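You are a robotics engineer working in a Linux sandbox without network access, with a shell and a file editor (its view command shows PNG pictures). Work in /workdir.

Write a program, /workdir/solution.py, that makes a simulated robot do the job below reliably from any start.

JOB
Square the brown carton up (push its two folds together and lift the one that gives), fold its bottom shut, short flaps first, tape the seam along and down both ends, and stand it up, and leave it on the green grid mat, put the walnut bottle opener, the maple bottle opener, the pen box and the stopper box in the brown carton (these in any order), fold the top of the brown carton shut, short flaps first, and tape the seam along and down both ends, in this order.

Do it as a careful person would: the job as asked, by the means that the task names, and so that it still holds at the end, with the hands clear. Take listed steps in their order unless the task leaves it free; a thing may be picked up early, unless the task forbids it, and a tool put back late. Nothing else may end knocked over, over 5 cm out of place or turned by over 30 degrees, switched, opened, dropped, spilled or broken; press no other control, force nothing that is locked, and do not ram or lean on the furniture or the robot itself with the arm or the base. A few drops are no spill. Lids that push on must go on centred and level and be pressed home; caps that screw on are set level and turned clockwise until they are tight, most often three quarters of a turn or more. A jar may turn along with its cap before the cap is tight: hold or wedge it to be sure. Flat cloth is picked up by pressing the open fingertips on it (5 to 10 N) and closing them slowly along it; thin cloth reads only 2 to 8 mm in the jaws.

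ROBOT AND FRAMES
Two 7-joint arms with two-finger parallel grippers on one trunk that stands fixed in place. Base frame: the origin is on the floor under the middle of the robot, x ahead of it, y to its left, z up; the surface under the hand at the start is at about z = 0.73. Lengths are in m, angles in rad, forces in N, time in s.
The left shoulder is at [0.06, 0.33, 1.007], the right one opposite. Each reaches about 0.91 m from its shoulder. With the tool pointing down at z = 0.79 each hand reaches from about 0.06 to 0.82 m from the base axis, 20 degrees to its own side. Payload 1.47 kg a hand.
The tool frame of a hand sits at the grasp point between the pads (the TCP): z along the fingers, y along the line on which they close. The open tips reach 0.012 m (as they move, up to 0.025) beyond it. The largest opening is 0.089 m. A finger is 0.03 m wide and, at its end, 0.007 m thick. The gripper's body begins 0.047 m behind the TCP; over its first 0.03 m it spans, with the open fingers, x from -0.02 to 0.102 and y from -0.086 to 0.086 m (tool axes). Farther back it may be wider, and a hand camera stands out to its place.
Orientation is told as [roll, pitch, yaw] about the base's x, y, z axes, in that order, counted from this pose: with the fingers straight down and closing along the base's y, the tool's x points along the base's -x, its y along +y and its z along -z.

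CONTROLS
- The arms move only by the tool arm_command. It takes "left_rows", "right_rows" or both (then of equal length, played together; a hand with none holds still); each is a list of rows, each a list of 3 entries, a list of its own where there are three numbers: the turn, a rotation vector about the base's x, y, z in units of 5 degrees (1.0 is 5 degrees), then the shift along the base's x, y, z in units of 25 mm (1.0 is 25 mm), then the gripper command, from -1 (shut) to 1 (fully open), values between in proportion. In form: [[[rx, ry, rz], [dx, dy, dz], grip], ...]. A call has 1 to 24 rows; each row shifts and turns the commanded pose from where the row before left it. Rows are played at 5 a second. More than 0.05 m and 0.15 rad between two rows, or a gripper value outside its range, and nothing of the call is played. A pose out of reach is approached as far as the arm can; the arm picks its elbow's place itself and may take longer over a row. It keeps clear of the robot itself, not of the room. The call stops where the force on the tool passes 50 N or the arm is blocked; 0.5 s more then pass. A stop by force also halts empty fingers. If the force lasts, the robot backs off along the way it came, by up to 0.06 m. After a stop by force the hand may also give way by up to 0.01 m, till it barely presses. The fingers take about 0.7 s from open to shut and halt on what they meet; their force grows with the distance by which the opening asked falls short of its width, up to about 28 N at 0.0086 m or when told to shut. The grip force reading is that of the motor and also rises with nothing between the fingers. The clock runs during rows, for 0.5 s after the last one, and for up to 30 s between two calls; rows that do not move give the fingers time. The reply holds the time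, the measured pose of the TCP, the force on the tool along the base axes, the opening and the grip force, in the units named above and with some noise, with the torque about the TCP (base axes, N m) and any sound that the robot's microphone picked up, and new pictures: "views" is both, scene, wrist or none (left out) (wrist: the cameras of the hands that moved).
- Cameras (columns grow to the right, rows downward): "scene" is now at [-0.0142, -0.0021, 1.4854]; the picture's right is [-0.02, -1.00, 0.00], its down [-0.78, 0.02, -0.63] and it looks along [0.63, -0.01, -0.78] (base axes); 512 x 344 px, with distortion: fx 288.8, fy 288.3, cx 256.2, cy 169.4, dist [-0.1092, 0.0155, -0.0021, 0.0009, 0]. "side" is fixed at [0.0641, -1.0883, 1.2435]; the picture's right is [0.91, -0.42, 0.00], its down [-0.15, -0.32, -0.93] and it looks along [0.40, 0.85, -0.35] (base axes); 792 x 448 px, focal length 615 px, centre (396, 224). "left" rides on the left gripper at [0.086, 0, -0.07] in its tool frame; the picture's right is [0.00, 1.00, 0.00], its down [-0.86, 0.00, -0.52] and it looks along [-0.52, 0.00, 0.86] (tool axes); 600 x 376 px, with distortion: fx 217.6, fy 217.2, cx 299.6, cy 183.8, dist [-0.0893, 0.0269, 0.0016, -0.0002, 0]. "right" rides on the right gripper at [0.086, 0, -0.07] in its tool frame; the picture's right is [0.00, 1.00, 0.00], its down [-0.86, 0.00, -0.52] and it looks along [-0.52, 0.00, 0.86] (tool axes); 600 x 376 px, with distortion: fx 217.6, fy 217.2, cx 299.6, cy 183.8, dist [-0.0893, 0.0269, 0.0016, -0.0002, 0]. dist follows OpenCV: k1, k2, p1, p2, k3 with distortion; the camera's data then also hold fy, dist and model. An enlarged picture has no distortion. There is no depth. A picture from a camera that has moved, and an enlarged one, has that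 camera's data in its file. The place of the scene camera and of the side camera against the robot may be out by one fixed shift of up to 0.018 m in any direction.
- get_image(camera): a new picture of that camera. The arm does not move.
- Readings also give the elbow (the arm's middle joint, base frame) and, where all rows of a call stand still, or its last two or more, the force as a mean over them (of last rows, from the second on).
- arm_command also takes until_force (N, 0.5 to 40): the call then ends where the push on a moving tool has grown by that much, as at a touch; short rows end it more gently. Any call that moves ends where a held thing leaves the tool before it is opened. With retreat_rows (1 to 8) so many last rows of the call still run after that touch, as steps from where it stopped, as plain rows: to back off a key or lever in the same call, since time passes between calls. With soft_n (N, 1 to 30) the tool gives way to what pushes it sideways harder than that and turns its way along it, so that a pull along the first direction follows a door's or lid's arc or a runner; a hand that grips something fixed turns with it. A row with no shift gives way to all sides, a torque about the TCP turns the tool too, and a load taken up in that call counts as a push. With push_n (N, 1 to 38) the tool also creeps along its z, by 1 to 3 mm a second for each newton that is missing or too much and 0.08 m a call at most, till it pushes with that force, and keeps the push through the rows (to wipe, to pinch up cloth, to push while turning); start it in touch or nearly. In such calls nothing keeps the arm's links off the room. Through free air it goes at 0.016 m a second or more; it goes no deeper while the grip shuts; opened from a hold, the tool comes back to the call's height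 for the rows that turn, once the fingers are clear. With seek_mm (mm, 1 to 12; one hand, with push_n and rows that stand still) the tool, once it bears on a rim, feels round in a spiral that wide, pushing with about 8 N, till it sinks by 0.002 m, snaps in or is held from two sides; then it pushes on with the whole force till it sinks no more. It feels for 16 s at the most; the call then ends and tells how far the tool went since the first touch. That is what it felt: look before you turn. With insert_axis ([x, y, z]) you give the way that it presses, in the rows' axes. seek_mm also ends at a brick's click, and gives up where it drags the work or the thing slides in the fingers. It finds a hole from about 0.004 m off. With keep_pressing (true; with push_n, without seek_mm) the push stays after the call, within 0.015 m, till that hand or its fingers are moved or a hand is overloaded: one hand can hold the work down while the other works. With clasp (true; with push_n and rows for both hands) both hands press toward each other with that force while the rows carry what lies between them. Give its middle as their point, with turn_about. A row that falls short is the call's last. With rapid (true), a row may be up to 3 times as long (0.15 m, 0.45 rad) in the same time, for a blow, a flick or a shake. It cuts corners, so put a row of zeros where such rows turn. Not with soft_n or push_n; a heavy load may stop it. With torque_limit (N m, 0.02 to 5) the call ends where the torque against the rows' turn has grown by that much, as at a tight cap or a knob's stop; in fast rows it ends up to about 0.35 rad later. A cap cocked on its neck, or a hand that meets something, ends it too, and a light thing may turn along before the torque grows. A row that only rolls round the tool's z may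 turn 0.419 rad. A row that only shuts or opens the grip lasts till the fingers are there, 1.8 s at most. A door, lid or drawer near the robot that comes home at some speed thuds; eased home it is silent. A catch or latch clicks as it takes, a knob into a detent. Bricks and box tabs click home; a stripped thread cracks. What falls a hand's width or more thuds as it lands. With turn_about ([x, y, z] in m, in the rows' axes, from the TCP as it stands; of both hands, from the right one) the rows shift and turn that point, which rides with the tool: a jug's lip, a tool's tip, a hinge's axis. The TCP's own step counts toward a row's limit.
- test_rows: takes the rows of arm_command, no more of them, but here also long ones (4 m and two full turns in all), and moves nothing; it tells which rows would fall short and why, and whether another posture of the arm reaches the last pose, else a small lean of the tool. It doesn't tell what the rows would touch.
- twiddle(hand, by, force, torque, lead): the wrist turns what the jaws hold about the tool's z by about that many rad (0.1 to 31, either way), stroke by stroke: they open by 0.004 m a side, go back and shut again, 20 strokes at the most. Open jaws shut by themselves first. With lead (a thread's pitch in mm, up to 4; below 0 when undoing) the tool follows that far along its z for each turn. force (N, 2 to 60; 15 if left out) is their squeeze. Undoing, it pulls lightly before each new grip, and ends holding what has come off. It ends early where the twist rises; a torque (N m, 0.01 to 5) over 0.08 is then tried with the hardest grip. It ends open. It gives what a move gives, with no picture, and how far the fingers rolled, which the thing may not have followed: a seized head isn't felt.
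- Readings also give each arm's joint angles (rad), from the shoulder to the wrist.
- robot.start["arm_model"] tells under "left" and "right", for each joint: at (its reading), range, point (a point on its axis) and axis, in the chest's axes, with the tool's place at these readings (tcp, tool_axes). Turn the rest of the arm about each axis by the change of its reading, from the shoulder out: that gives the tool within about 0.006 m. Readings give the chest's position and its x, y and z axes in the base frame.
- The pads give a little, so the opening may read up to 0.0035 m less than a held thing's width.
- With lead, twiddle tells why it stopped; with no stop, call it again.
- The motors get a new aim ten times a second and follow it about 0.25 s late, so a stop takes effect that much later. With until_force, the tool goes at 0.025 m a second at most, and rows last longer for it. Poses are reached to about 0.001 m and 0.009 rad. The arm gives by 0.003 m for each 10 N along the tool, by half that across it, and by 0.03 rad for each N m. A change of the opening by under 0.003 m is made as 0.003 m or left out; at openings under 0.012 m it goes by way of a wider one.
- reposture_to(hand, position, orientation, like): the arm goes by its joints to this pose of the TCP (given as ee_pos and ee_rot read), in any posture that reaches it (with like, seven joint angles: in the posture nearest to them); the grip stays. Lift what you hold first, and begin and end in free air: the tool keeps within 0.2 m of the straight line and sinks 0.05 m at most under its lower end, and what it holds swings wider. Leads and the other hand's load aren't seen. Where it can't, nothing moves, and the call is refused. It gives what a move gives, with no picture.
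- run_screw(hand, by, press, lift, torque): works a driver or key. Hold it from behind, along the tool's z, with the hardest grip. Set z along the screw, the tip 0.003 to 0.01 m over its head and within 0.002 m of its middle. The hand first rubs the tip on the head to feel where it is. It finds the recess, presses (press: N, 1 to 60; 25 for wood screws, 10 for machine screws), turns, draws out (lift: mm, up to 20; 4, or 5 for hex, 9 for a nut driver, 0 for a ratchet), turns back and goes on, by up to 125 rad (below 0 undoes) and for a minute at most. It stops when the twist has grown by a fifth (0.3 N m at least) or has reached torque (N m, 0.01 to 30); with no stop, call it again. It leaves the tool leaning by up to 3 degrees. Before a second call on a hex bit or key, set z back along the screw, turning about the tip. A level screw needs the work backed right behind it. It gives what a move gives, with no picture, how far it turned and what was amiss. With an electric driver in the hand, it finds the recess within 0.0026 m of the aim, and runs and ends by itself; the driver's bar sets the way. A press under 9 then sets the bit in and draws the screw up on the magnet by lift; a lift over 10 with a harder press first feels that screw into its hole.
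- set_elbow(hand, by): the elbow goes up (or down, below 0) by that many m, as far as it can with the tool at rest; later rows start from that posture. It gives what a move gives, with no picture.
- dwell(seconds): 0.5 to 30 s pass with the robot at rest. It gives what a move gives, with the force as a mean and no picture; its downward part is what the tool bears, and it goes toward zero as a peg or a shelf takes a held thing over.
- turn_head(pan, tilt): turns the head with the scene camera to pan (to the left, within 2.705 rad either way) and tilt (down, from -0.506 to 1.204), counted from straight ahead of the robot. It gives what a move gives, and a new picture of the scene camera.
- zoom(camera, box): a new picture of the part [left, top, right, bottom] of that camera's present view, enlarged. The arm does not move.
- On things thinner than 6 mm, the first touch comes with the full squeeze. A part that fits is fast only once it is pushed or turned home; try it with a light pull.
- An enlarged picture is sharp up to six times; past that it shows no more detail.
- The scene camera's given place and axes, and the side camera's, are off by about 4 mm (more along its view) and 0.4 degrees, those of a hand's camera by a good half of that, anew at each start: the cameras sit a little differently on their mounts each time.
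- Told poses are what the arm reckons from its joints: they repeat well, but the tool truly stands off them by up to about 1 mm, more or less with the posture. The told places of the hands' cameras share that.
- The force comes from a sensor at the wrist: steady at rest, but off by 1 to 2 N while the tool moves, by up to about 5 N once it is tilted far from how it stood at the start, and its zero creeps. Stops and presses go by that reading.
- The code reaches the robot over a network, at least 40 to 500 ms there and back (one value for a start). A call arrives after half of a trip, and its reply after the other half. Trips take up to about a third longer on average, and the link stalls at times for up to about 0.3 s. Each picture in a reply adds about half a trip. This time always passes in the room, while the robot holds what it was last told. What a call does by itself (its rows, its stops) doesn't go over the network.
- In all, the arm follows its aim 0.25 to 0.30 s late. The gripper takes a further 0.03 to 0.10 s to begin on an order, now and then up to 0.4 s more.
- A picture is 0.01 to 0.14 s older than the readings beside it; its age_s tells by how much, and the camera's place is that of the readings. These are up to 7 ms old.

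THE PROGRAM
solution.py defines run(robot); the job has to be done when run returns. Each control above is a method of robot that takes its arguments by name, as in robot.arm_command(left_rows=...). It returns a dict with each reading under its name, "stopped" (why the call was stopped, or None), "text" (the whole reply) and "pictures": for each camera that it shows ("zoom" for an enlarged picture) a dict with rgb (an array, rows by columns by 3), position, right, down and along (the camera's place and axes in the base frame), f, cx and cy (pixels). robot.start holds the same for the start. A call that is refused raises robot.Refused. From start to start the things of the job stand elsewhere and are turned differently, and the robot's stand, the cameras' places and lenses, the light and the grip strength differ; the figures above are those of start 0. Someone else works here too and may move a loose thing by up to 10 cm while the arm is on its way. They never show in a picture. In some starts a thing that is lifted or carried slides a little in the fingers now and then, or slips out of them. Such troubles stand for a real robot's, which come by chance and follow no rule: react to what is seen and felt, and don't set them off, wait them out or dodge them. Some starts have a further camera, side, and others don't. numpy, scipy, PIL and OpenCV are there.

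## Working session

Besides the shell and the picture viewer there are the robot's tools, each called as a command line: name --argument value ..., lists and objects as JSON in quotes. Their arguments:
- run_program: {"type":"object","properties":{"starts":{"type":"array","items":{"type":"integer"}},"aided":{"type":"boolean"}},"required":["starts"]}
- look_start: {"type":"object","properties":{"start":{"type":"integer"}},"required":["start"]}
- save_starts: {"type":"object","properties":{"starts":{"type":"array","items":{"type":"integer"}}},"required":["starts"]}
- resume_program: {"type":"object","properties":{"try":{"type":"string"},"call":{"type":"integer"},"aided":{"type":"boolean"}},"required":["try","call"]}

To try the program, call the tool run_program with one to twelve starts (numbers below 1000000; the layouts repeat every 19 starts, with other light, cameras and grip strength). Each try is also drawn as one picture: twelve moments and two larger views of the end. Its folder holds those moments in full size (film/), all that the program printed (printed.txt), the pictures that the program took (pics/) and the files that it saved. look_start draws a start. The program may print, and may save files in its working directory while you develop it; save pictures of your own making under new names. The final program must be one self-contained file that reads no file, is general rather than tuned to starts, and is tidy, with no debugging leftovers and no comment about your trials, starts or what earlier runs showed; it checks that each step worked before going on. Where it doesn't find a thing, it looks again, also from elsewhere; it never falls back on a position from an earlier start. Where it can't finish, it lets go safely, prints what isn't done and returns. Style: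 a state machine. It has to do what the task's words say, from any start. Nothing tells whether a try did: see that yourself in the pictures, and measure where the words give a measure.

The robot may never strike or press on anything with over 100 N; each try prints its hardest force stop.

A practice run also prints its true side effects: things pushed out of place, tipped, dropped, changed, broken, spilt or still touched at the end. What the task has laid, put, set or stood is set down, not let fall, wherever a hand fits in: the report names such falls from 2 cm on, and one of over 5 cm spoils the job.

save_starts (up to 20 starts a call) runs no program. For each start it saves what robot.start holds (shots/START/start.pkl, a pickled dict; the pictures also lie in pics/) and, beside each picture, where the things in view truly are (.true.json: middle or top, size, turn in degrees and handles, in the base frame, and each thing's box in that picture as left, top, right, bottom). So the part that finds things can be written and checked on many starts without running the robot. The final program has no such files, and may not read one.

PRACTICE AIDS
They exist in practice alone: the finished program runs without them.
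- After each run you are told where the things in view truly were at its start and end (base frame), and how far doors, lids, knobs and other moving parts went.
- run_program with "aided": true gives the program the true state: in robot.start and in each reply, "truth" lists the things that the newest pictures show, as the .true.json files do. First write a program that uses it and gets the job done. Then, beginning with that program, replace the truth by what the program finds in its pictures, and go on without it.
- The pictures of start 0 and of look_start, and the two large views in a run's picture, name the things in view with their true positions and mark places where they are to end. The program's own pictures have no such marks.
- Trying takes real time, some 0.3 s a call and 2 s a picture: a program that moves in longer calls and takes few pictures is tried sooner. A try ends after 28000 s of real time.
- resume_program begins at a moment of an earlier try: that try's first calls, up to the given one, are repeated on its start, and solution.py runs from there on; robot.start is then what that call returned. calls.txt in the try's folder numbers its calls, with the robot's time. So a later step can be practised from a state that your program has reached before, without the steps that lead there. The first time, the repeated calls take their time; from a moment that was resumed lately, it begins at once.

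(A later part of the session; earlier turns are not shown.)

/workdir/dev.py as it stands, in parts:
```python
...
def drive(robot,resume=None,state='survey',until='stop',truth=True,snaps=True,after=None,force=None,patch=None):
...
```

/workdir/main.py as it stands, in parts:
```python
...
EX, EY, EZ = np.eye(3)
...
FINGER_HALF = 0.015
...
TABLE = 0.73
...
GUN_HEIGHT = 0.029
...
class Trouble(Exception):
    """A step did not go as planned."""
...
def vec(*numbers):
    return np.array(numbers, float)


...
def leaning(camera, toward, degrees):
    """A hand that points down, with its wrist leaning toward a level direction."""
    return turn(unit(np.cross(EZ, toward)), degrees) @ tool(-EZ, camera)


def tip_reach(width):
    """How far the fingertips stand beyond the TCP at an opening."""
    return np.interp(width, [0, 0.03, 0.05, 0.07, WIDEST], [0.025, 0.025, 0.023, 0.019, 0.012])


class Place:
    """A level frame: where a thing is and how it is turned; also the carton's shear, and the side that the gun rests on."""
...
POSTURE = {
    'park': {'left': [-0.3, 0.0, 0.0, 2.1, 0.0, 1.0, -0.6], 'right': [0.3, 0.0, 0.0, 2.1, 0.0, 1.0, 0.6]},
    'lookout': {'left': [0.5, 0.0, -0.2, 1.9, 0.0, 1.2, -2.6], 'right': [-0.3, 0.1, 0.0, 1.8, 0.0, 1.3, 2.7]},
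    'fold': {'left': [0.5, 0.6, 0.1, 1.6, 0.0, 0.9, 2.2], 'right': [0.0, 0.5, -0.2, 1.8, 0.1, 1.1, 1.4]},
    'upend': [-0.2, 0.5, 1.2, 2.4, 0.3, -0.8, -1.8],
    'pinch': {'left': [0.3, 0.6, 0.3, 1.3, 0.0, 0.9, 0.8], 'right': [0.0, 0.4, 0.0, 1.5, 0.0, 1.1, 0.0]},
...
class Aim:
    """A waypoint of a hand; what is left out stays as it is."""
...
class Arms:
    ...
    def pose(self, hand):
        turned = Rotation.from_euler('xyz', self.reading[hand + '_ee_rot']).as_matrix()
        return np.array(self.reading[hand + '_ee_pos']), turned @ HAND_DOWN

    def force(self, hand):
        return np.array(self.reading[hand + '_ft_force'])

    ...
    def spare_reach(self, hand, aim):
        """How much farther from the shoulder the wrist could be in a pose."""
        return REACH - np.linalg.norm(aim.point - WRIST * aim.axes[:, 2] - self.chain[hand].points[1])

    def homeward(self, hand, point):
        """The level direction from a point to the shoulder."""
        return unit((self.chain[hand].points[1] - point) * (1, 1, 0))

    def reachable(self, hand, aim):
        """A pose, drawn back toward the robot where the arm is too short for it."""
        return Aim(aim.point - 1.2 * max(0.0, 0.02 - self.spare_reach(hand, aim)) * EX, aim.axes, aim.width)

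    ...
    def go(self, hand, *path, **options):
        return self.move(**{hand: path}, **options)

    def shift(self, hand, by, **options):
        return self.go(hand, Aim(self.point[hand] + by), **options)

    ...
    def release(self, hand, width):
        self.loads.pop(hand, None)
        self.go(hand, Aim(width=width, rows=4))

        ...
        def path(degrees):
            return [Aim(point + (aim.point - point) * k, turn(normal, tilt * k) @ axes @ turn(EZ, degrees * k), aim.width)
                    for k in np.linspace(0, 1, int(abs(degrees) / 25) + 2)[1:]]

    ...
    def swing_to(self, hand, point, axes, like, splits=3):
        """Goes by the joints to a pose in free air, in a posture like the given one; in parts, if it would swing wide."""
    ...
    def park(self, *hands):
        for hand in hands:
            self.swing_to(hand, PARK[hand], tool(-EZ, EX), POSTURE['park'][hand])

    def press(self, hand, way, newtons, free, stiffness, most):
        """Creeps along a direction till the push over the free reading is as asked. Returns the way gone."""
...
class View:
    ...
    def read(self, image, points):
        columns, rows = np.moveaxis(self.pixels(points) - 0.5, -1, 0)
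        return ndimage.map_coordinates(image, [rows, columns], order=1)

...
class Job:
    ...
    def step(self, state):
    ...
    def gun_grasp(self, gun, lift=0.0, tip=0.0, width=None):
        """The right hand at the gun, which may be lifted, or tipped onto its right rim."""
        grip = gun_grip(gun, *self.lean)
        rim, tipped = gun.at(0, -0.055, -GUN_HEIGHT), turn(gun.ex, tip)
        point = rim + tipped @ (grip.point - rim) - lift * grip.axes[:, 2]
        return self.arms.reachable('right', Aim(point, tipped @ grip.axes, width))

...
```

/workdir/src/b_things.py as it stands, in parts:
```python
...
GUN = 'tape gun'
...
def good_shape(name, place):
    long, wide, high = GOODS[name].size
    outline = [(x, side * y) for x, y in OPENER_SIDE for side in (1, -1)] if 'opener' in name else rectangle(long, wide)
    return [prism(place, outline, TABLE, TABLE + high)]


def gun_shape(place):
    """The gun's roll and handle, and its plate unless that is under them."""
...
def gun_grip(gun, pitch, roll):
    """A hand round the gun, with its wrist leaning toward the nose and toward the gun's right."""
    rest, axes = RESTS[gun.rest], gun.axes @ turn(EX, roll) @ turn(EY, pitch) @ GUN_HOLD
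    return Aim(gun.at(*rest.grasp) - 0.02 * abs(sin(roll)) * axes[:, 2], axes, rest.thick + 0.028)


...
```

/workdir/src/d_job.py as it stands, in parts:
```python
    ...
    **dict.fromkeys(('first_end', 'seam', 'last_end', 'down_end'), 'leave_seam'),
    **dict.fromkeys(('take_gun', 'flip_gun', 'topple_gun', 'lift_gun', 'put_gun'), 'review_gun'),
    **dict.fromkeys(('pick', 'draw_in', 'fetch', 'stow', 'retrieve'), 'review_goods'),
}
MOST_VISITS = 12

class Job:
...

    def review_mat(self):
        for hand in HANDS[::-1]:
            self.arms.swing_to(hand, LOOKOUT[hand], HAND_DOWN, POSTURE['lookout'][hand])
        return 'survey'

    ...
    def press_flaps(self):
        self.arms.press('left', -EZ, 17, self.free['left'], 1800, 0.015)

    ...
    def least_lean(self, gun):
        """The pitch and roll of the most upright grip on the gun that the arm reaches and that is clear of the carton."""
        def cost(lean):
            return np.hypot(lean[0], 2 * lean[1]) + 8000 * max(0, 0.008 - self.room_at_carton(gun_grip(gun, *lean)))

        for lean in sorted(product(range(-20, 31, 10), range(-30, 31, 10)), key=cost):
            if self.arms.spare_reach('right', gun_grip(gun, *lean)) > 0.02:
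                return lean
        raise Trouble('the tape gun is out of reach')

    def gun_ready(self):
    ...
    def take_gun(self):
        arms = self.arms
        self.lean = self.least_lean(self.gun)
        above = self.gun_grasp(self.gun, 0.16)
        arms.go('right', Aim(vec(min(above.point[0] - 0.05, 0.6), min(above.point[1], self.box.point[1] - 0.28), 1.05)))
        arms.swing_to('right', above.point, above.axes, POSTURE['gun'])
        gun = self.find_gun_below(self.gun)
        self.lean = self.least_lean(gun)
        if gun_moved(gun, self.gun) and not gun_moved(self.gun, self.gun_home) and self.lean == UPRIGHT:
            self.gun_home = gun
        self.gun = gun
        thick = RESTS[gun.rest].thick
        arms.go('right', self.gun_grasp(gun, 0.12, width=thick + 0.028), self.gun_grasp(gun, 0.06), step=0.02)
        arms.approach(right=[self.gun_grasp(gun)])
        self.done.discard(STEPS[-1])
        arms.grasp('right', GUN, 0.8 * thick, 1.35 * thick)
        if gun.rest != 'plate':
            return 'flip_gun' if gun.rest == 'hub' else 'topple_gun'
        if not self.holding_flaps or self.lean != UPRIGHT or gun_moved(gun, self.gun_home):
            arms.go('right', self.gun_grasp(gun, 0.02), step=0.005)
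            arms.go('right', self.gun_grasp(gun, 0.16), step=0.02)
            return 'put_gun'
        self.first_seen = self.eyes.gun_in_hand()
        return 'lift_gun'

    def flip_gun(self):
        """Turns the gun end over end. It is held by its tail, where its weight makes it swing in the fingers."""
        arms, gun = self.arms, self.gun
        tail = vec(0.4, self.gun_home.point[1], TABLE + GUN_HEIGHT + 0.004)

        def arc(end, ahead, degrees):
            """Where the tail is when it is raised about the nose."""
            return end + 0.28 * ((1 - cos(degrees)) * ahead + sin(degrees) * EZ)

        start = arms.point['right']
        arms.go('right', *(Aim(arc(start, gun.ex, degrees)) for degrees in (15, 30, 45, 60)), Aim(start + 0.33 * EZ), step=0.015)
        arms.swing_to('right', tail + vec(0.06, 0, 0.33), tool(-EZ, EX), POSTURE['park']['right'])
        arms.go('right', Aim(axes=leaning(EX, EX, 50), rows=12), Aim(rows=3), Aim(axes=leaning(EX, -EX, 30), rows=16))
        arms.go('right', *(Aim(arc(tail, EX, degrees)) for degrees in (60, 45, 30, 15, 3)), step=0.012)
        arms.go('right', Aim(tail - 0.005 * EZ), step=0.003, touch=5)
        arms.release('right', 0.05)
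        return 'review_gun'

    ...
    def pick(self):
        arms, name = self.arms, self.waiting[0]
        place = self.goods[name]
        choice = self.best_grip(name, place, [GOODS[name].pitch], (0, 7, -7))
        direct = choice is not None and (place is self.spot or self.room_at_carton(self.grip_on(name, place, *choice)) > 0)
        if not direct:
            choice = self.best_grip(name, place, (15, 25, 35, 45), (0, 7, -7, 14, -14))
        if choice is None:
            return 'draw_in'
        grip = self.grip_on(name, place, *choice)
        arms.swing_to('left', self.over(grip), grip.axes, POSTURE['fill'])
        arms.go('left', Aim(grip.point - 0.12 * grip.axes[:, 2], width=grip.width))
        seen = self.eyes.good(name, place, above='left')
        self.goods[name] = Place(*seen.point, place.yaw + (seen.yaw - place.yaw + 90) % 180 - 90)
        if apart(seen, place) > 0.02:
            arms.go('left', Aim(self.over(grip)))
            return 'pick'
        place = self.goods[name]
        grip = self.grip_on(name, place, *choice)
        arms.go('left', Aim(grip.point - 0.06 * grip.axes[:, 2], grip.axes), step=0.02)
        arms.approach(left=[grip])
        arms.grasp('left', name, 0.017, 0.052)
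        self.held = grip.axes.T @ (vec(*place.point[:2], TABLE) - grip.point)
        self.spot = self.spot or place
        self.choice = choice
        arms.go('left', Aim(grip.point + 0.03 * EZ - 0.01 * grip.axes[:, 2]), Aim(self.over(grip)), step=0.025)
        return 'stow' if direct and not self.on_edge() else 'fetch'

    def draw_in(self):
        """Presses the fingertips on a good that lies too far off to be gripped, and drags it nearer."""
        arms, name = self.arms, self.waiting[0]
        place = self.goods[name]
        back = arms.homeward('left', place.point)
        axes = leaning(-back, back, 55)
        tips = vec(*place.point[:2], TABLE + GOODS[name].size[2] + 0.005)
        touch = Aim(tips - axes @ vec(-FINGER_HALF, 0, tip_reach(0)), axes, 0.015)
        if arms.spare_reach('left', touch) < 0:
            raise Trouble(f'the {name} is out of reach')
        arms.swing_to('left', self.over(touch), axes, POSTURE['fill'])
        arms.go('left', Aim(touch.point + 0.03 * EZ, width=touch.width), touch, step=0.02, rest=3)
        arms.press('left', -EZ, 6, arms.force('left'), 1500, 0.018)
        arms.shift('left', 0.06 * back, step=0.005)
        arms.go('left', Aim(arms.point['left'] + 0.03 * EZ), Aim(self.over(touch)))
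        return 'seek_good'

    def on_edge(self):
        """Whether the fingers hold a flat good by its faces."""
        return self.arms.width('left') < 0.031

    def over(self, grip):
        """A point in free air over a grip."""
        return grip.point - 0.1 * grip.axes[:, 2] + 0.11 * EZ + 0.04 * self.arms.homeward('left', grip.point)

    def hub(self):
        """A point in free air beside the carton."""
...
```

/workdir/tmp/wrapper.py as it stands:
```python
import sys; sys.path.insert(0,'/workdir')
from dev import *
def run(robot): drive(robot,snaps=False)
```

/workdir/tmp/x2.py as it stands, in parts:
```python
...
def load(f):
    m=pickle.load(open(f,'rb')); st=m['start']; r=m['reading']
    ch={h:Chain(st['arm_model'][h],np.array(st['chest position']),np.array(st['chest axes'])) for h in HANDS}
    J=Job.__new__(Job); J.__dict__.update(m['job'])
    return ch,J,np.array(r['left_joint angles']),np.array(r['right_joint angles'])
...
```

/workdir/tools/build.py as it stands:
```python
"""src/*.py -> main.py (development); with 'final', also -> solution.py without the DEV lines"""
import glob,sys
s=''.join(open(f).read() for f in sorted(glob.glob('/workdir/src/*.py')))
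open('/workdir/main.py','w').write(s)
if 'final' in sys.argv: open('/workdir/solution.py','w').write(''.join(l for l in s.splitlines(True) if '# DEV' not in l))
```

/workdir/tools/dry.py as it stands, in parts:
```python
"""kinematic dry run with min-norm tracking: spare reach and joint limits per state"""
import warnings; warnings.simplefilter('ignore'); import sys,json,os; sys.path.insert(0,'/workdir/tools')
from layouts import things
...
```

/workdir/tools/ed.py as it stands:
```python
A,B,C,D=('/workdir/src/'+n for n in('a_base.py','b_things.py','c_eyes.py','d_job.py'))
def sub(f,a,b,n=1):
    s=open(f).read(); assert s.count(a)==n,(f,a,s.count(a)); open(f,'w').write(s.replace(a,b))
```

```bash
cd /workdir; sed -n '14,400p' runs/088_start172/log.txt | grep -v 'back_off' | cut -c1-210 | tools/st | sed -n '1,125p' | awk 'NR<22 || (NR>40 && NR<62) || NR>98'
```

```text
== topple_gun
328 topple_gun:1425 t787 l7N R[0.522 -0.612 0.869] F[0.7 0.8 2.0] w34 [tape in [-101, 1, 65]]
329 topple_gun:1425 t793 l6N R[0.5 -0.671 0.837] F[-0.7 1.5 0.4] w34 [tape in [-108, 0, 44]]
330 topple_gun:1425 t794 l7N R[0.52 -0.666 0.827] F[0.2 0.7 0.4] w34 
== review_gun
 see tape gun scene 1 q62/44/28/19/31 n34 [0] err [-0.4 -0.7] 0.3 sh90
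== take_gun
338 take_gun:1372 t807 l6N R[0.455 -0.631 1.05] F[-0.2 0.4 0.5] w54 c[0.617, -0.133, 0.78] y-77.0 t90
339 take_gun:1373 t810 l6N R[0.505 -0.631 0.922] F[0.1 0.4 0.5] w54 
340 find_gun_below:1365 t811 l6N R[0.496 -0.591 0.909] F[-0.3 0.3 0.4] w89 
 see tape gun right 1 q85/50/32/34/36 n96 [0] err [-0.8 1.2] 0.4 sh90
342 take_gun:1380 t815 l6N R[0.505 -0.629 0.822] F[0.1 0.5 0.5] w50 c[0.617, -0.133, 0.78] y-77.0 t90
343 take_gun:1381 t818 l6N R[0.505 -0.629 0.762] F[-0.2 0.7 0.6] w50 c[0.618, -0.133, 0.78] y-77.0 t90
344 take_gun:1383 t820 l6N R[0.504 -0.629 0.762] F[-0.5 0.7 1.8] w22 
345 take_gun:1387 t822 l7N R[0.505 -0.628 0.782] F[-0.1 0.4 -4.0] w22 [tape in [-59, 18, 3]]
346 take_gun:1388 t824 l6N R[0.505 -0.628 0.922] F[-0.1 0.3 -3.9] w22 
== put_gun
348 put_gun:1525 t827 l7N R[0.532 -0.619 0.958] F[0.4 0.9 -4.6] w22 
349 put_gun:1526 t830 l6N R[0.549 -0.621 0.811] F[0.1 0.2 -3.3] w22 
350 put_gun:1527 t834 l6N R[0.557 -0.592 0.769] F[-0.1 0.4 -3.5] w22 c[0.618, -0.133, 0.78] y-77.0 t90
351 put_gun:1528 t835 l6N R[0.557 -0.592 0.762] F[0.3 0.2 -1.2] w22 
== first_end
372 first_end:1446 t876 l6N R[0.608 -0.455 0.933] F[-0.6 -0.4 -3.4] w22 !J6=-1.56 rol -155.9 -29.5 -40 true -156.2 -31.7 x-0.4 
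 hold [-61.1 -17.4 1.2 0.6 0. ] true [-60. 16.9 3.4] -0.0
374 press_flaps:1314 t877 L[0.529 -0.077 0.865] F[-0.1 1.4 7.7] w40 r4N rol -155.8 -29.3 -40 true -156.2 -31.7 x-0.3 c[0.618, -0.133, 0.78] 
375 press_flaps:1314 t878 L[0.529 -0.077 0.861] F[-0.3 0.9 8.0] w40 r3N rol -155.8 -29.3 -40 true -156.2 -31.7 x-0.3 c[0.618, -0.133, 0.78] 
376 press_flaps:1314 t880 L[0.529 -0.077 0.858] F[-0.3 1.1 8.8] w40 r4N rol -155.8 -29.3 -40 true -156.2 -31.7 x-0.3 c[0.618, -0.133, 0.78] 
!! first_end: the left hand found nothing to press on
== leave_seam
378 leave_seam:1513 t882 l9N R[0.614 -0.479 0.939] F[-0.7 0.3 1.9] w22 !J6=-1.53 c[0.617, -0.129, 0.78] y-77.0 t90 [tape in [-144, 17, 2]] h
379 leave_seam:1518 t885 l9N R[0.624 -0.609 0.956] F[-0.2 -0.2 -3.4] w22 heard: snap
== put_gun
381 put_gun:1525 t888 l9N R[0.636 -0.671 0.984] F[0.5 0.5 -2.5] w22 r7 c[0.617, -0.129, 0
382 put_gun:1525 t890 l10N R[0.532 -0.62 0.959] F[-0.3 0.2 -1.7] w22 [tape in [-102, 15, 130]]
383 put_gun:1526 t893 l8N R[0.549 -0.621 0.809] F[-1.4 0.7 1.0] w24 [tape in [-147, 35, 44]]
384 put_gun:1527 t897 l9N R[0.557 -0.591 0.768] F[-0.9 0.6 -0.8] w22 [tape in [-154, 20, 8]]
385 put_gun:1528 t898 l9N R[0.558 -0.591 0.762] F[1.1 0.9 1.3] w22 
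386 put_gun:1529 t901 l9N R[0.558 -0.591 0.762] F[0.1 0.4 0.2] w50 [tape at [703, -541, 759] y13 t0]
387 put_gun:1530 t902 l9N R[0.557 -0.59 0.832] F[0.0 0.6 0.4] w50 
388 find_gun_below:1365 t904 l9N R[0.595 -0.582 0.908] F[-0.4 0.1 0.2] w89 
 see tape gun right 1 q81/31/35/38/40 n89 [0] err [3.9 1.6] 0.2 sh90
== take_gun
== review_gun
 see tape gun scene 1 q74/46/36/22/24 n71 [0] err [1.1 0.3] 0.9 sh90
== take_gun
!! take_gun: the tape gun is out of reach
== review_gun
 see tape gun scene 1 q79/51/40/23/24 n85 [0] err [0.7 0.4] 1.0 sh90
== take_gun
!! take_gun: the tape gun is out of reach
== review_gun
 see tape gun scene 1 q76/47/39/20/24 n75 [0] err [1. 0.4] 0.9 sh90
== take_gun
!! take_gun: the tape gun is out of reach
== review_gun
 see tape gun scene 1 q76/49/40/22/25 n75 [0] err [0.8 0.3] 1.0 sh90
== take_gun
!! take_gun: the tape gun is out of reach
== review_gun
 see tape gun scene 1 q75/47/39/24/23 n73 [0] err [1. 0.3] 0.9 sh90
== take_gun
== give_up
!! Not done: fold and tape its top; leave the tape gun in its place
```

View /workdir/runs/088_start172/film.png

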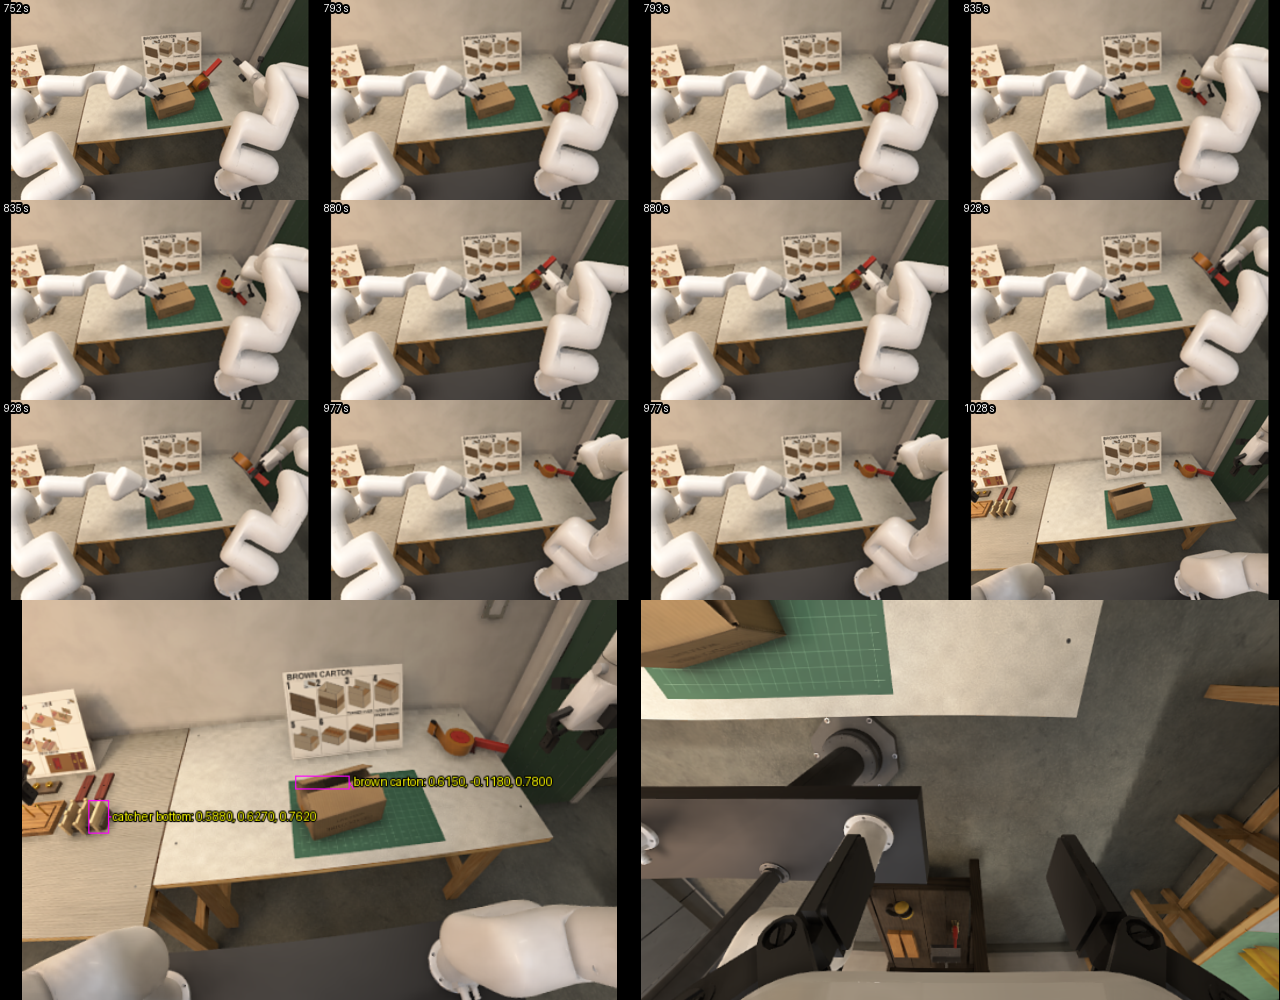

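```bash
cd /workdir; grep -n '^41[89] \|^42[0-8] \|^37[2-9] ' runs/088_start172/log.txt | cut -c1-330; tools/py - <<'E'
import sys; sys.path.insert(0,'/workdir')
from dev import *
import glob
d=pickle.load(open(sorted(glob.glob('runs/088_start172/v4*_tape.pkl'))[-1],'rb')); print(d['truth']['red tape gun'])
E
grep -n 'shut:\|press_flaps' runs/083_start172/log.txt | cut -c1-120 | tail -8; grep -c 'put_gun.*changed by as much' runs/083_start1*/log.txt
```

```text
59:372 first_end:1446 t876 l6N R[0.608 -0.455 0.933] F[-0.6 -0.4 -3.4] w22 !J6=-1.56 rol -155.9 -29.5 -40 true -156.2 -31.7 x-0.4 
61:374 press_flaps:1314 t877 L[0.529 -0.077 0.865] F[-0.1 1.4 7.7] w40 r4N rol -155.8 -29.3 -40 true -156.2 -31.7 x-0.3 bb90 bt82 fb90? ft81 lb89? lt89 lw89 rb89? rt89 pen[-13, -16, 63]/7/3 c[0.618, -0.133, 0.78] y-77.0 t90
62:375 press_flaps:1314 t878 L[0.529 -0.077 0.861] F[-0.3 0.9 8.0] w40 r3N rol -155.8 -29.3 -40 true -156.2 -31.7 x-0.3 bb90 bt86 fb90? ft85 lb89? lt89 lw89 rb89? rt89 pen[-13, -16, 63]/7/3 c[0.618, -0.133, 0.78] y-77.0 t90
63:376 press_flaps:1314 t880 L[0.529 -0.077 0.858] F[-0.3 1.1 8.8] w40 r4N rol -155.8 -29.3 -40 true -156.2 -31.7 x-0.3 bb90 bt89 fb90? ft89 lb89? lt89 lw89 rb89? rt89 pen[-13, -16, 63]/7/3 c[0.618, -0.133, 0.78] y-77.0 t90
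66:378 leave_seam:1513 t882 l9N R[0.614 -0.479 0.939] F[-0.7 0.3 1.9] w22 !J6=-1.53 bb90 bt90 fb90? ft89 lb89? lt89 lw89 rb89? rt89 pen[-13, -18, 63]/7/3 c[0.617, -0.129, 0.78] y-77.0 t90 [tape in [-144, 17, 2]] heard: rip
67:379 leave_seam:1518 t885 l9N R[0.624 -0.609 0.956] F[-0.2 -0.2 -3.4] w22  heard: snap
107:419 lift_gun:1432 t963 l7N R[0.548 -0.62 0.799] F[-0.5 0.8 -3.9] w22  [tape in [-59, 18, 3]]
108:420 lift_gun:1436 t968 l8N R[0.605 -0.567 0.952] F[-0.5 0.3 -3.5] w22 
109:421 lift_gun:1436 t970 l7N R[0.624 -0.551 0.975] F[-0.4 0.0 -3.9] w22 
110:422 lift_gun:1438 t972 l6N R[0.611 -0.625 0.938] F[-0.2 -0.1 -0.1] w0 q[-1.0 0.3 0.7 2.1 0.9 -0.1 0.7] e[0.15 -0.42 1.27] bb90 bt83 fb90? ft81 lb89? lt89 lw89 rb89? rt89 r7? pen[-13, -17, 63]/7/3 c[0.617, -0.129, 0.78] y-77.0 t90 [tape in [2, 10, 249]] heard: thud stopped (right hand): the held thing left the tool; the comma
113:424 back_off:945 t975 l6N R[0.611 -0.624 0.939] F[-0.1 0.1 0.4] w20  [tape at [777, -675, 759] y64 t0]
114:425 back_off:949 t977 l6N R[0.582 -0.615 1.041] F[-0.4 0.0 0.3] w20 
115:426 back_off:950 t979 l6N R[0.359 -0.56 1.121] F[-0.2 0.5 0.6] w20 q[0.0 -0.4 -0.5 1.9 -0.2 1.6 -0.5] e[-0.01 -0.36 1.3] 
{'name': 'red tape gun', 'centre': [0.777, -0.675, 0.759], 'size': [0.307, 0.125, 0.058], 'yaw': 64.0, 'tilt': 0, 'foot_top_z': [0.73, 0.788], 'handles': [[0.752, -0.766, 0.759]]}
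76:72 shut:1297 t184 L[0.533 -0.081 1.008] F[0.1 0.1 0.4] w88 
77:73 shut:1299 t188 L[0.534 -0.075 0.934] F[0.2 -1.0 10.1] w41 bb86 fb87 lb89 lw89 rb89 c[0.476, -0.17, 0.854] y-76.0 t
78:74 press_flaps:1305 t190 L[0.534 -0.075 0.931] F[-0.2 -0.4 12.3] w41 bb89 fb90 lb89 lw89 rb89 c[0.477, -0.17, 0.854] 
79:75 press_flaps:1305 t191 L[0.534 -0.075 0.93] F[-1.3 0.6 14.9] w41 bb90 fb90 lb90 lw89 rb90 c[0.477, -0.17, 0.854] y-
296:271 shut:1297 t654 L[0.53 -0.081 0.934] F[0.2 0.3 0.4] w89 
297:272 shut:1299 t660 L[0.528 -0.075 0.858] F[0.9 -0.9 10.0] w40 bb90 bt89 fb90 ft89 lb89 lt89 lw89 rb89? rt89 map[-11,
298:273 press_flaps:1305 t661 L[0.528 -0.075 0.857] F[-0.8 1.2 13.9] w41 bb90 bt90 fb90 ft90 lb89 lt89 lw89 rb89? rt89 m
299:274 press_flaps:1305 t662 L[0.528 -0.075 0.856] F[0.3 1.3 15.8] w41 bb90 bt90 fb90 ft90 lb89 lt90 lw89 rb89? rt90 ma
runs/083_start164/log.txt:1
runs/083_start165/log.txt:0
runs/083_start166/log.txt:0
runs/083_start167/log.txt:0
runs/083_start168/log.txt:0
runs/083_start169/log.txt:1
runs/083_start170/log.txt:2
runs/083_start171/log.txt:1
runs/083_start172/log.txt:1
runs/083_start173/log.txt:0
runs/083_start174/log.txt:0
runs/083_start175/log.txt:0
```

```bash
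cd /workdir
tools/py - <<'E'
import sys; sys.path.insert(0,'/workdir/tools')
from ed import *
s=open(D).read()
a=s.index('    def draw_in(self):'); b=s.index('    def on_edge(self):')
s=s[:a]+'''    def draw_good(self):
        name = self.waiting[0]
        self.draw_in('left', name, good_shape(name, self.goods[name])[0], 0.06)
        return 'seek_good'

'''+s[b:]
open(D,'w').write(s)
sub(D,"""    def review_mat(self):""",'''    def draw_in(self, hand, name, body, way):
        """Presses the fingertips on a body that lies too far off to be gripped, and drags it some way nearer."""
        arms = self.arms
        tips = vec(*body.mean(axis=0)[:2], body[:, 2].max() + 0.006)
        back = arms.homeward(hand, tips)
        axes = leaning(-back, back, 55)
        touch = Aim(tips - axes @ vec(-FINGER_HALF, 0, tip_reach(0)), axes, 0.015)
        if arms.spare_reach(hand, touch) < 0:
            raise Trouble(f'the {name} is out of reach')
        arms.swing_to(hand, arms.over(hand, touch), axes, POSTURE['park'][hand])
        arms.go(hand, Aim(touch.point + 0.03 * EZ, width=touch.width), touch, step=0.02, rest=3)
        arms.press(hand, -EZ, 6, arms.force(hand), 1500, 0.018)
        arms.shift(hand, way * back, step=0.005)
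        arms.go(hand, Aim(arms.point[hand] + 0.03 * EZ), Aim(arms.over(hand, touch)))

    def review_mat(self):''')
sub(D,'''    def over(self, grip):
        """A point in free air over a grip."""
        return grip.point - 0.1 * grip.axes[:, 2] + 0.11 * EZ + 0.04 * self.arms.homeward('left', grip.point)

''','')
sub(A,'''    def reachable(self, hand, aim):''','''    def over(self, hand, aim):
        """A point in free air over a pose."""
        return aim.point - 0.1 * aim.axes[:, 2] + 0.11 * EZ + 0.04 * self.homeward(hand, aim.point)

    def reachable(self, hand, aim):''')
s=open(D).read()
s=s.replace("self.over(","arms.over('left', ").replace("return 'draw_in'","return 'draw_good'").replace("('pick', 'draw_in',","('pick', 'draw_good',")
s=s.replace("('take_gun', 'flip_gun',","('take_gun', 'draw_gun', 'flip_gun',").replace("MOST_VISITS = 12","MOST_VISITS = 16")
open(D,'w').write(s)
sub(D,'''the arm reaches and that is clear of the carton."""''','''the arm reaches, clear of the carton; or None."""''')
sub(D,'''        for lean in sorted(product(range(-20, 31, 10), range(-30, 31, 10)), key=cost):
            if self.arms.spare_reach('right', gun_grip(gun, *lean)) > 0.02:
                return lean
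        raise Trouble('the tape gun is out of reach')
''','''        leans = product(range(-20, 31, 10), range(-30, 31, 10))
        return min((lean for lean in leans if self.arms.spare_reach('right', gun_grip(gun, *lean)) > 0.02), key=cost, default=None)
''')
sub(D,'''        self.lean = self.least_lean(self.gun)
        above''','''        self.lean = self.least_lean(self.gun)
        if not self.lean:
            return 'draw_gun'
        above''')
sub(D,'''        self.gun = gun
        thick =''','''        self.gun = gun
        if not self.lean:
            return 'draw_gun'
        thick =''')
sub(D,'''    def flip_gun(self):''','''    def draw_gun(self):
        self.arms.park('right')
        self.draw_in('right', GUN, gun_shape(self.gun)[0], 0.13)
        return 'review_gun'

    def flip_gun(self):''')
sub(D,"self.free['left'], 1800, 0.015)","self.free['left'], 1800, 0.04)")
E
python3 tools/build.py; grep -n "over(" src/d_job.py | cut -c1-150; cat > solution.py <<'E'
import sys; sys.path.insert(0,'/workdir')
from dev import *
def run(robot): drive(robot,resume='/workdir/runs/088_start172/m423_review_gun.pkl',until='stop',snaps=True)
E
grep -n '^42[0-5]\|^10[7-9]\|^11[0-2]' runs/088_start172/calls.txt | cut -c1-100
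```

```text
82:        arms.swing_to(hand, arms.over(hand, touch), axes, POSTURE['park'][hand])
86:        arms.go(hand, Aim(arms.point[hand] + 0.03 * EZ), Aim(arms.over(hand, touch)))
739:    def turn_over(self):
794:        arms.swing_to('left', arms.over('left', grip), grip.axes, POSTURE['fill'])
799:            arms.go('left', Aim(arms.over('left', grip)))
809:        arms.go('left', Aim(grip.point + 0.03 * EZ - 0.01 * grip.axes[:, 2]), Aim(arms.over('left', grip)), step=0.025)
844:        arms.swing_to('left', arms.over('left', level), level.axes, POSTURE['fill'])
847:        arms.go('left', Aim(grip.point - 0.06 * grip.axes[:, 2]), Aim(arms.over('left', level), level.axes), step=0.025)
107:107 260.3 s arm_command
108:108 261.6 s arm_command
109:109 264.6 s arm_command
110:110 266.3 s arm_command
111:111 269.0 s arm_command
112:112 271.0 s reposture_to
420:420 968.5 s arm_command
421:421 970.5 s arm_command
422:422 972.3 s reposture_to
423:423 972.4 s zoom
424:424 974.8 s arm_command
425:425 976.7 s arm_command
```

```bash
cd /workdir; sed -i 's/if not self.lean:/if self.lean is None:/' src/d_job.py; python3 tools/build.py
```

```text
(no output)
```

resume_program --try "088_start172" --call 423 --aided true

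```text
start 172: the program ran to its end; ended at 1169 s after 98 calls; force stops 0; side effects: none; picture: runs/089_start172/film.png
truly, at the start (base frame, m): brown carton middle [0.494, -0.11, 0.732], turned -74.0 degrees; green grid mat top [0.538, -0.21, 0.73], turned -90.0 degrees; walnut bottle opener middle [0.477, 0.09, 0.741], turned -67.0 degrees; brown carton inside top [0.453, -0.121, 0.808], turned -74.0 degrees; maple bottle opener middle [0.51, 0.238, 0.741], turned 153.0 degrees; pen box middle [0.648, 0.09, 0.743], turned 175.0 degrees; stopper box middle [0.744, 0.119, 0.749], turned -105.0 degrees; brown carton back bottom flap middle [0.452, -0.278, 0.741], turned to 0.0 degrees (shut 90.0, open 0.0); brown carton front bottom flap middle [0.411, -0.134, 0.732], turned to 0.0 degrees (shut 90.0, open 0.0); brown carton left bottom flap middle [0.405, -0.099, 0.738], turned to 0.0 degrees (shut 90.0, open 0.0); brown carton back wall middle [0.535, -0.254, 0.741], turned to 178.0 degrees (shut 90.0, open 0.0); brown carton right bottom flap middle [0.465, -0.31, 0.734], turned to -0.0 degrees (shut 90.0, open 0.0); brown carton left wall middle [0.484, -0.076, 0.738], turned to 2.0 degrees (shut 90.0, open 0.0); brown carton right wall middle [0.544, -0.288, 0.734], turned to 2.0 degrees (shut 90.0, open 0.0); brown carton back top flap middle [0.618, -0.231, 0.741], turned to 0.0 degrees (shut 90.0, open 0.0); brown carton front top flap middle [0.577, -0.086, 0.732], turned to 0.0 degrees (shut 90.0, open 0.0)
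truly, at the end (base frame, m): brown carton middle [0.619, -0.135, 0.78], turned -77.0 degrees; catcher bottom middle [0.588, 0.627, 0.762], turned -90.0 degrees
truly, parts that move: brown carton back bottom flap turns from 90 (shut) to 0 (open) degrees: 0 at the start, 0 to 90 on the way, 90 at the end; brown carton front bottom flap turns from 90 (shut) to 0 (open) degrees: 0 at the start, 0 to 90 on the way, 90 at the end; brown carton left bottom flap turns from 90 (shut) to 0 (open) degrees: 0 at the start, 0 to 0 on the way, 0 at the end; brown carton back wall turns from 90 (shut) to 0 (open) degrees: 178 at the start, 90.3 to 178 on the way, 90.4 at the end; brown carton right bottom flap turns from 90 (shut) to 0 (open) degrees: -0 at the start, -0 to 89.7 on the way, 89.7 at the end; brown carton left wall turns from 90 (shut) to 0 (open) degrees: 2 at the start, 2 to 89.7 on the way, 89.6 at the end; brown carton right wall turns from 90 (shut) to 0 (open) degrees: 2 at the start, 2 to 89.7 on the way, 89.6 at the end; brown carton back top flap turns from 90 (shut) to 0 (open) degrees: 0 at the start, 0 to 90.3 on the way, 90.2 at the end
423:review_gun 428:take_gun 437:lift_gun 443:first_end 469:seam 478:last_end 484:down_end 491:leave_seam 498:put_gun 509:check_tape 518:finish !! The job is done.
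real 312
```

```bash
cd /workdir; cat exp_gundrop.py; ls runs/083_start171/m*take_gun* runs/083_start172/m*take_gun*
```

```text
import sys; sys.path.insert(0,'/workdir')
from dev import *
import dev
def loop(n,seed):
  def after(job):
    rng=np.random.default_rng(seed); A=job.arms; log=job.robot.log
    for k in range(n):
        job.visits.clear(); job.now='x'
        st=job.step('lift_gun')
        if st=='first_end':
            ready=job.gun_ready()[0]; a=job.roller(-0.24,0.04,-30); b=job.roller(-0.19,0.06,-15); s=rng.random()
            key=[ready,a,b][k%3]
            A.go('right',a,*([b] if k%3==2 else []))
            goal=key if k%3 else Aim(a.point+(ready.point-a.point)*s,turn(turn_vector(ready.axes@a.axes.T),s/DEG)@a.axes)
            A.go('right',goal)
            A.loads.pop('right'); A.go('right',Aim(A.point['right']+rng.normal(0,0.02,3),width=0.028,rows=4),Aim(width=0.05,rows=6),Aim(width=0,rows=4))
            st='leave_seam'
        seq=[]
        while st not in('lift_gun','stop') and job.visits[job.stage('review_gun')]<5:
            print('==',st,file=log); seq.append(f'{job.robot.n}:{st}'); job.now=st; old=st; st=job.step(st)
            if old=='review_gun': t=job.robot.truth['red tape gun']; seq.append(f"[{t['centre']} y{t['yaw']} t{t.get('tilt')}]")
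        print(k,*seq); print('== round',k,file=log)
        if st!='lift_gun': break
  return after
runs/083_start171/m076_take_gun.pkl
runs/083_start171/m273_take_gun.pkl
runs/083_start172/m075_take_gun.pkl
runs/083_start172/m274_take_gun.pkl
runs/083_start172/m297_take_gun.pkl
```

```bash
cd /workdir; cat > exp_gunfar.py <<'E'
import sys; sys.path.insert(0,'/workdir')
from dev import *
def far(job):
    A=job.arms; log=job.robot.log; job.now='x'
    g=Place(0.68,-0.62,TABLE+GUN_HEIGHT,75)
    A.go('right',job.gun_grasp(job.gun,0.03),step=0.01); job.lean=job.least_lean(g); print(job.lean)
    A.go('right',job.gun_grasp(g,0.03),job.gun_grasp(g,0.002),step=0.01,swing=0.08); A.release('right',0.05); A.go('right',job.gun_grasp(g,0.15))
    A.park('right'); job.draw_in('right',GUN,gun_shape(g)[0],-0.11)
    st='review_gun'; seq=[]
    while st not in('lift_gun','stop'):
        print('==',st,file=log); seq.append(f'{job.robot.n}:{st}'); job.now=old=st; st=job.step(st)
        if old=='review_gun': t=job.robot.truth['red tape gun']; seq.append(f"[{t['centre']} y{t['yaw']} t{t.get('tilt')}]")
    print(*seq)
E
cat > solution.py <<'E'
import sys; sys.path.insert(0,'/workdir')
from exp_gunfar import *
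def run(robot): drive(robot,resume='/workdir/runs/083_start172/m075_take_gun.pkl',until='lift_gun',snaps=False,after=far)
E
```

```text
(no output)
```

resume_program --try "083_start172" --call 75 --aided true

```text
start 172: the program ran to its end; ended at 332 s after 60 calls; force stops 0; side effects: carton back bottom is still touched; carton front bottom is still touched; tape gun is still touched; picture: runs/090_start172/film.png
truly, at the start (base frame, m): brown carton middle [0.494, -0.11, 0.732], turned -74.0 degrees; green grid mat top [0.538, -0.21, 0.73], turned -90.0 degrees; walnut bottle opener middle [0.477, 0.09, 0.741], turned -67.0 degrees; brown carton inside top [0.453, -0.121, 0.808], turned -74.0 degrees; maple bottle opener middle [0.51, 0.238, 0.741], turned 153.0 degrees; pen box middle [0.648, 0.09, 0.743], turned 175.0 degrees; stopper box middle [0.744, 0.119, 0.749], turned -105.0 degrees; brown carton back bottom flap middle [0.452, -0.278, 0.741], turned to 0.0 degrees (shut 90.0, open 0.0); brown carton front bottom flap middle [0.411, -0.134, 0.732], turned to 0.0 degrees (shut 90.0, open 0.0); brown carton left bottom flap middle [0.405, -0.099, 0.738], turned to 0.0 degrees (shut 90.0, open 0.0); brown carton back wall middle [0.535, -0.254, 0.741], turned to 178.0 degrees (shut 90.0, open 0.0); brown carton right bottom flap middle [0.465, -0.31, 0.734], turned to -0.0 degrees (shut 90.0, open 0.0); brown carton left wall middle [0.484, -0.076, 0.738], turned to 2.0 degrees (shut 90.0, open 0.0); brown carton right wall middle [0.544, -0.288, 0.734], turned to 2.0 degrees (shut 90.0, open 0.0); brown carton back top flap middle [0.618, -0.231, 0.741], turned to 0.0 degrees (shut 90.0, open 0.0); brown carton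 front top flap middle [0.577, -0.086, 0.732], turned to 0.0 degrees (shut 90.0, open 0.0)
truly, at the end (base frame, m): brown carton middle [0.477, -0.17, 0.854], turned -76.0 degrees; green grid mat top [0.538, -0.21, 0.73], turned -90.0 degrees; walnut bottle opener middle [0.477, 0.09, 0.741], turned -67.0 degrees; brown carton inside top [0.552, -0.152, 0.896], turned -76.0 degrees; maple bottle opener middle [0.51, 0.238, 0.741], turned 153.0 degrees; pen box middle [0.648, 0.09, 0.743], turned 175.0 degrees; stopper box middle [0.744, 0.119, 0.749], turned -105.0 degrees; brown carton left bottom flap middle [0.535, -0.08, 0.899], turned to 89.5 degrees (shut 90.0, open 0.0); red tape gun middle [0.613, -0.564, 0.759], turned 11.0 degrees; brown carton left wall middle [0.526, -0.043, 0.854], turned to 89.9 degrees (shut 90.0, open 0.0); brown carton back bottom flap middle [0.59, -0.143, 0.905], turned to 86.0 degrees (shut 90.0, open 0.0); brown carton front bottom flap middle [0.514, -0.161, 0.904], turned to 87.2 degrees (shut 90.0, open 0.0); brown carton back wall middle [0.627, -0.134, 0.854], turned to 90.1 degrees (shut 90.0, open 0.0); brown carton right bottom flap middle [0.569, -0.224, 0.899], turned to 89.5 degrees (shut 90.0, open 0.0); brown carton left top flap middle [0.526, -0.043, 0.772], turned to -1.1 degrees (shut 90.0, open 0.0); brown carton back top flap middle [0.626, -0.134, 0.768], turned to 1.5 degrees (shut 90.0, open 0.0)
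truly, parts that move: brown carton back bottom flap turns from 90 (shut) to 0 (open) degrees: 0 at the start, -13.5 to 90.3 on the way, 86 at the end; brown carton front bottom flap turns from 90 (shut) to 0 (open) degrees: 0 at the start, 0 to 90.3 on the way, 87.2 at the end; brown carton left bottom flap turns from 90 (shut) to 0 (open) degrees: 0 at the start, -0.6 to 91.4 on the way, 89.5 at the end; brown carton back wall turns from 90 (shut) to 0 (open) degrees: 178 at the start, 45.5 to 178 on the way, 90.1 at the end; brown carton right bottom flap turns from 90 (shut) to 0 (open) degrees: -0 at the start, -0.3 to 90.9 on the way, 89.5 at the end; brown carton left wall turns from 90 (shut) to 0 (open) degrees: 2 at the start, 2 to 134.4 on the way, 89.9 at the end; brown carton right wall turns from 90 (shut) to 0 (open) degrees: 2 at the start, 2 to 134.5 on the way, 89.9 at the end; brown carton back top flap turns from 90 (shut) to 0 (open) degrees: 0 at the start, 0 to 1.9 on the way, 1.5 at the end
75:take_gun (0, -10)
94:review_gun [[0.779, -0.664, 0.759] y67.0 t0] 98:take_gun 98:draw_gun 106:review_gun [[0.671, -0.619, 0.762] y73.0 t9] 110:take_gun 119:put_gun 127:take_gun
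real 184
```

```bash
cd /workdir; cp tmp/wrapper.py solution.py; python3 tools/dry.py 0 2 | tail -3
```

```text
0 [ 0.55 -0.15] 44 [] 
2 [ 0.596 -0.192] 47 ['drag', 'fetch sto'] square:1124 lreach -0.003; square:1127 lreach 0.007; square:1163 lreach -0.003; square:1168 lreach 0.003; upend:1198 lreach 0.003; upend:1200 lreach 0.005; last_end:1513 lreach 0.006; leave_seam:1541 lreach 0.007; picksto:1687 lreach 0.005; picksto:1688 lreach 0.005; picksto:1692 lreach 0.005; stowsto:1755 lreach 0.006; stowsto:1712 lreach 0.006; stowsto:1713 lreach 0.006; stowsto:1718 lreach 0.007; stowsto:1760 lreach 0.006
```

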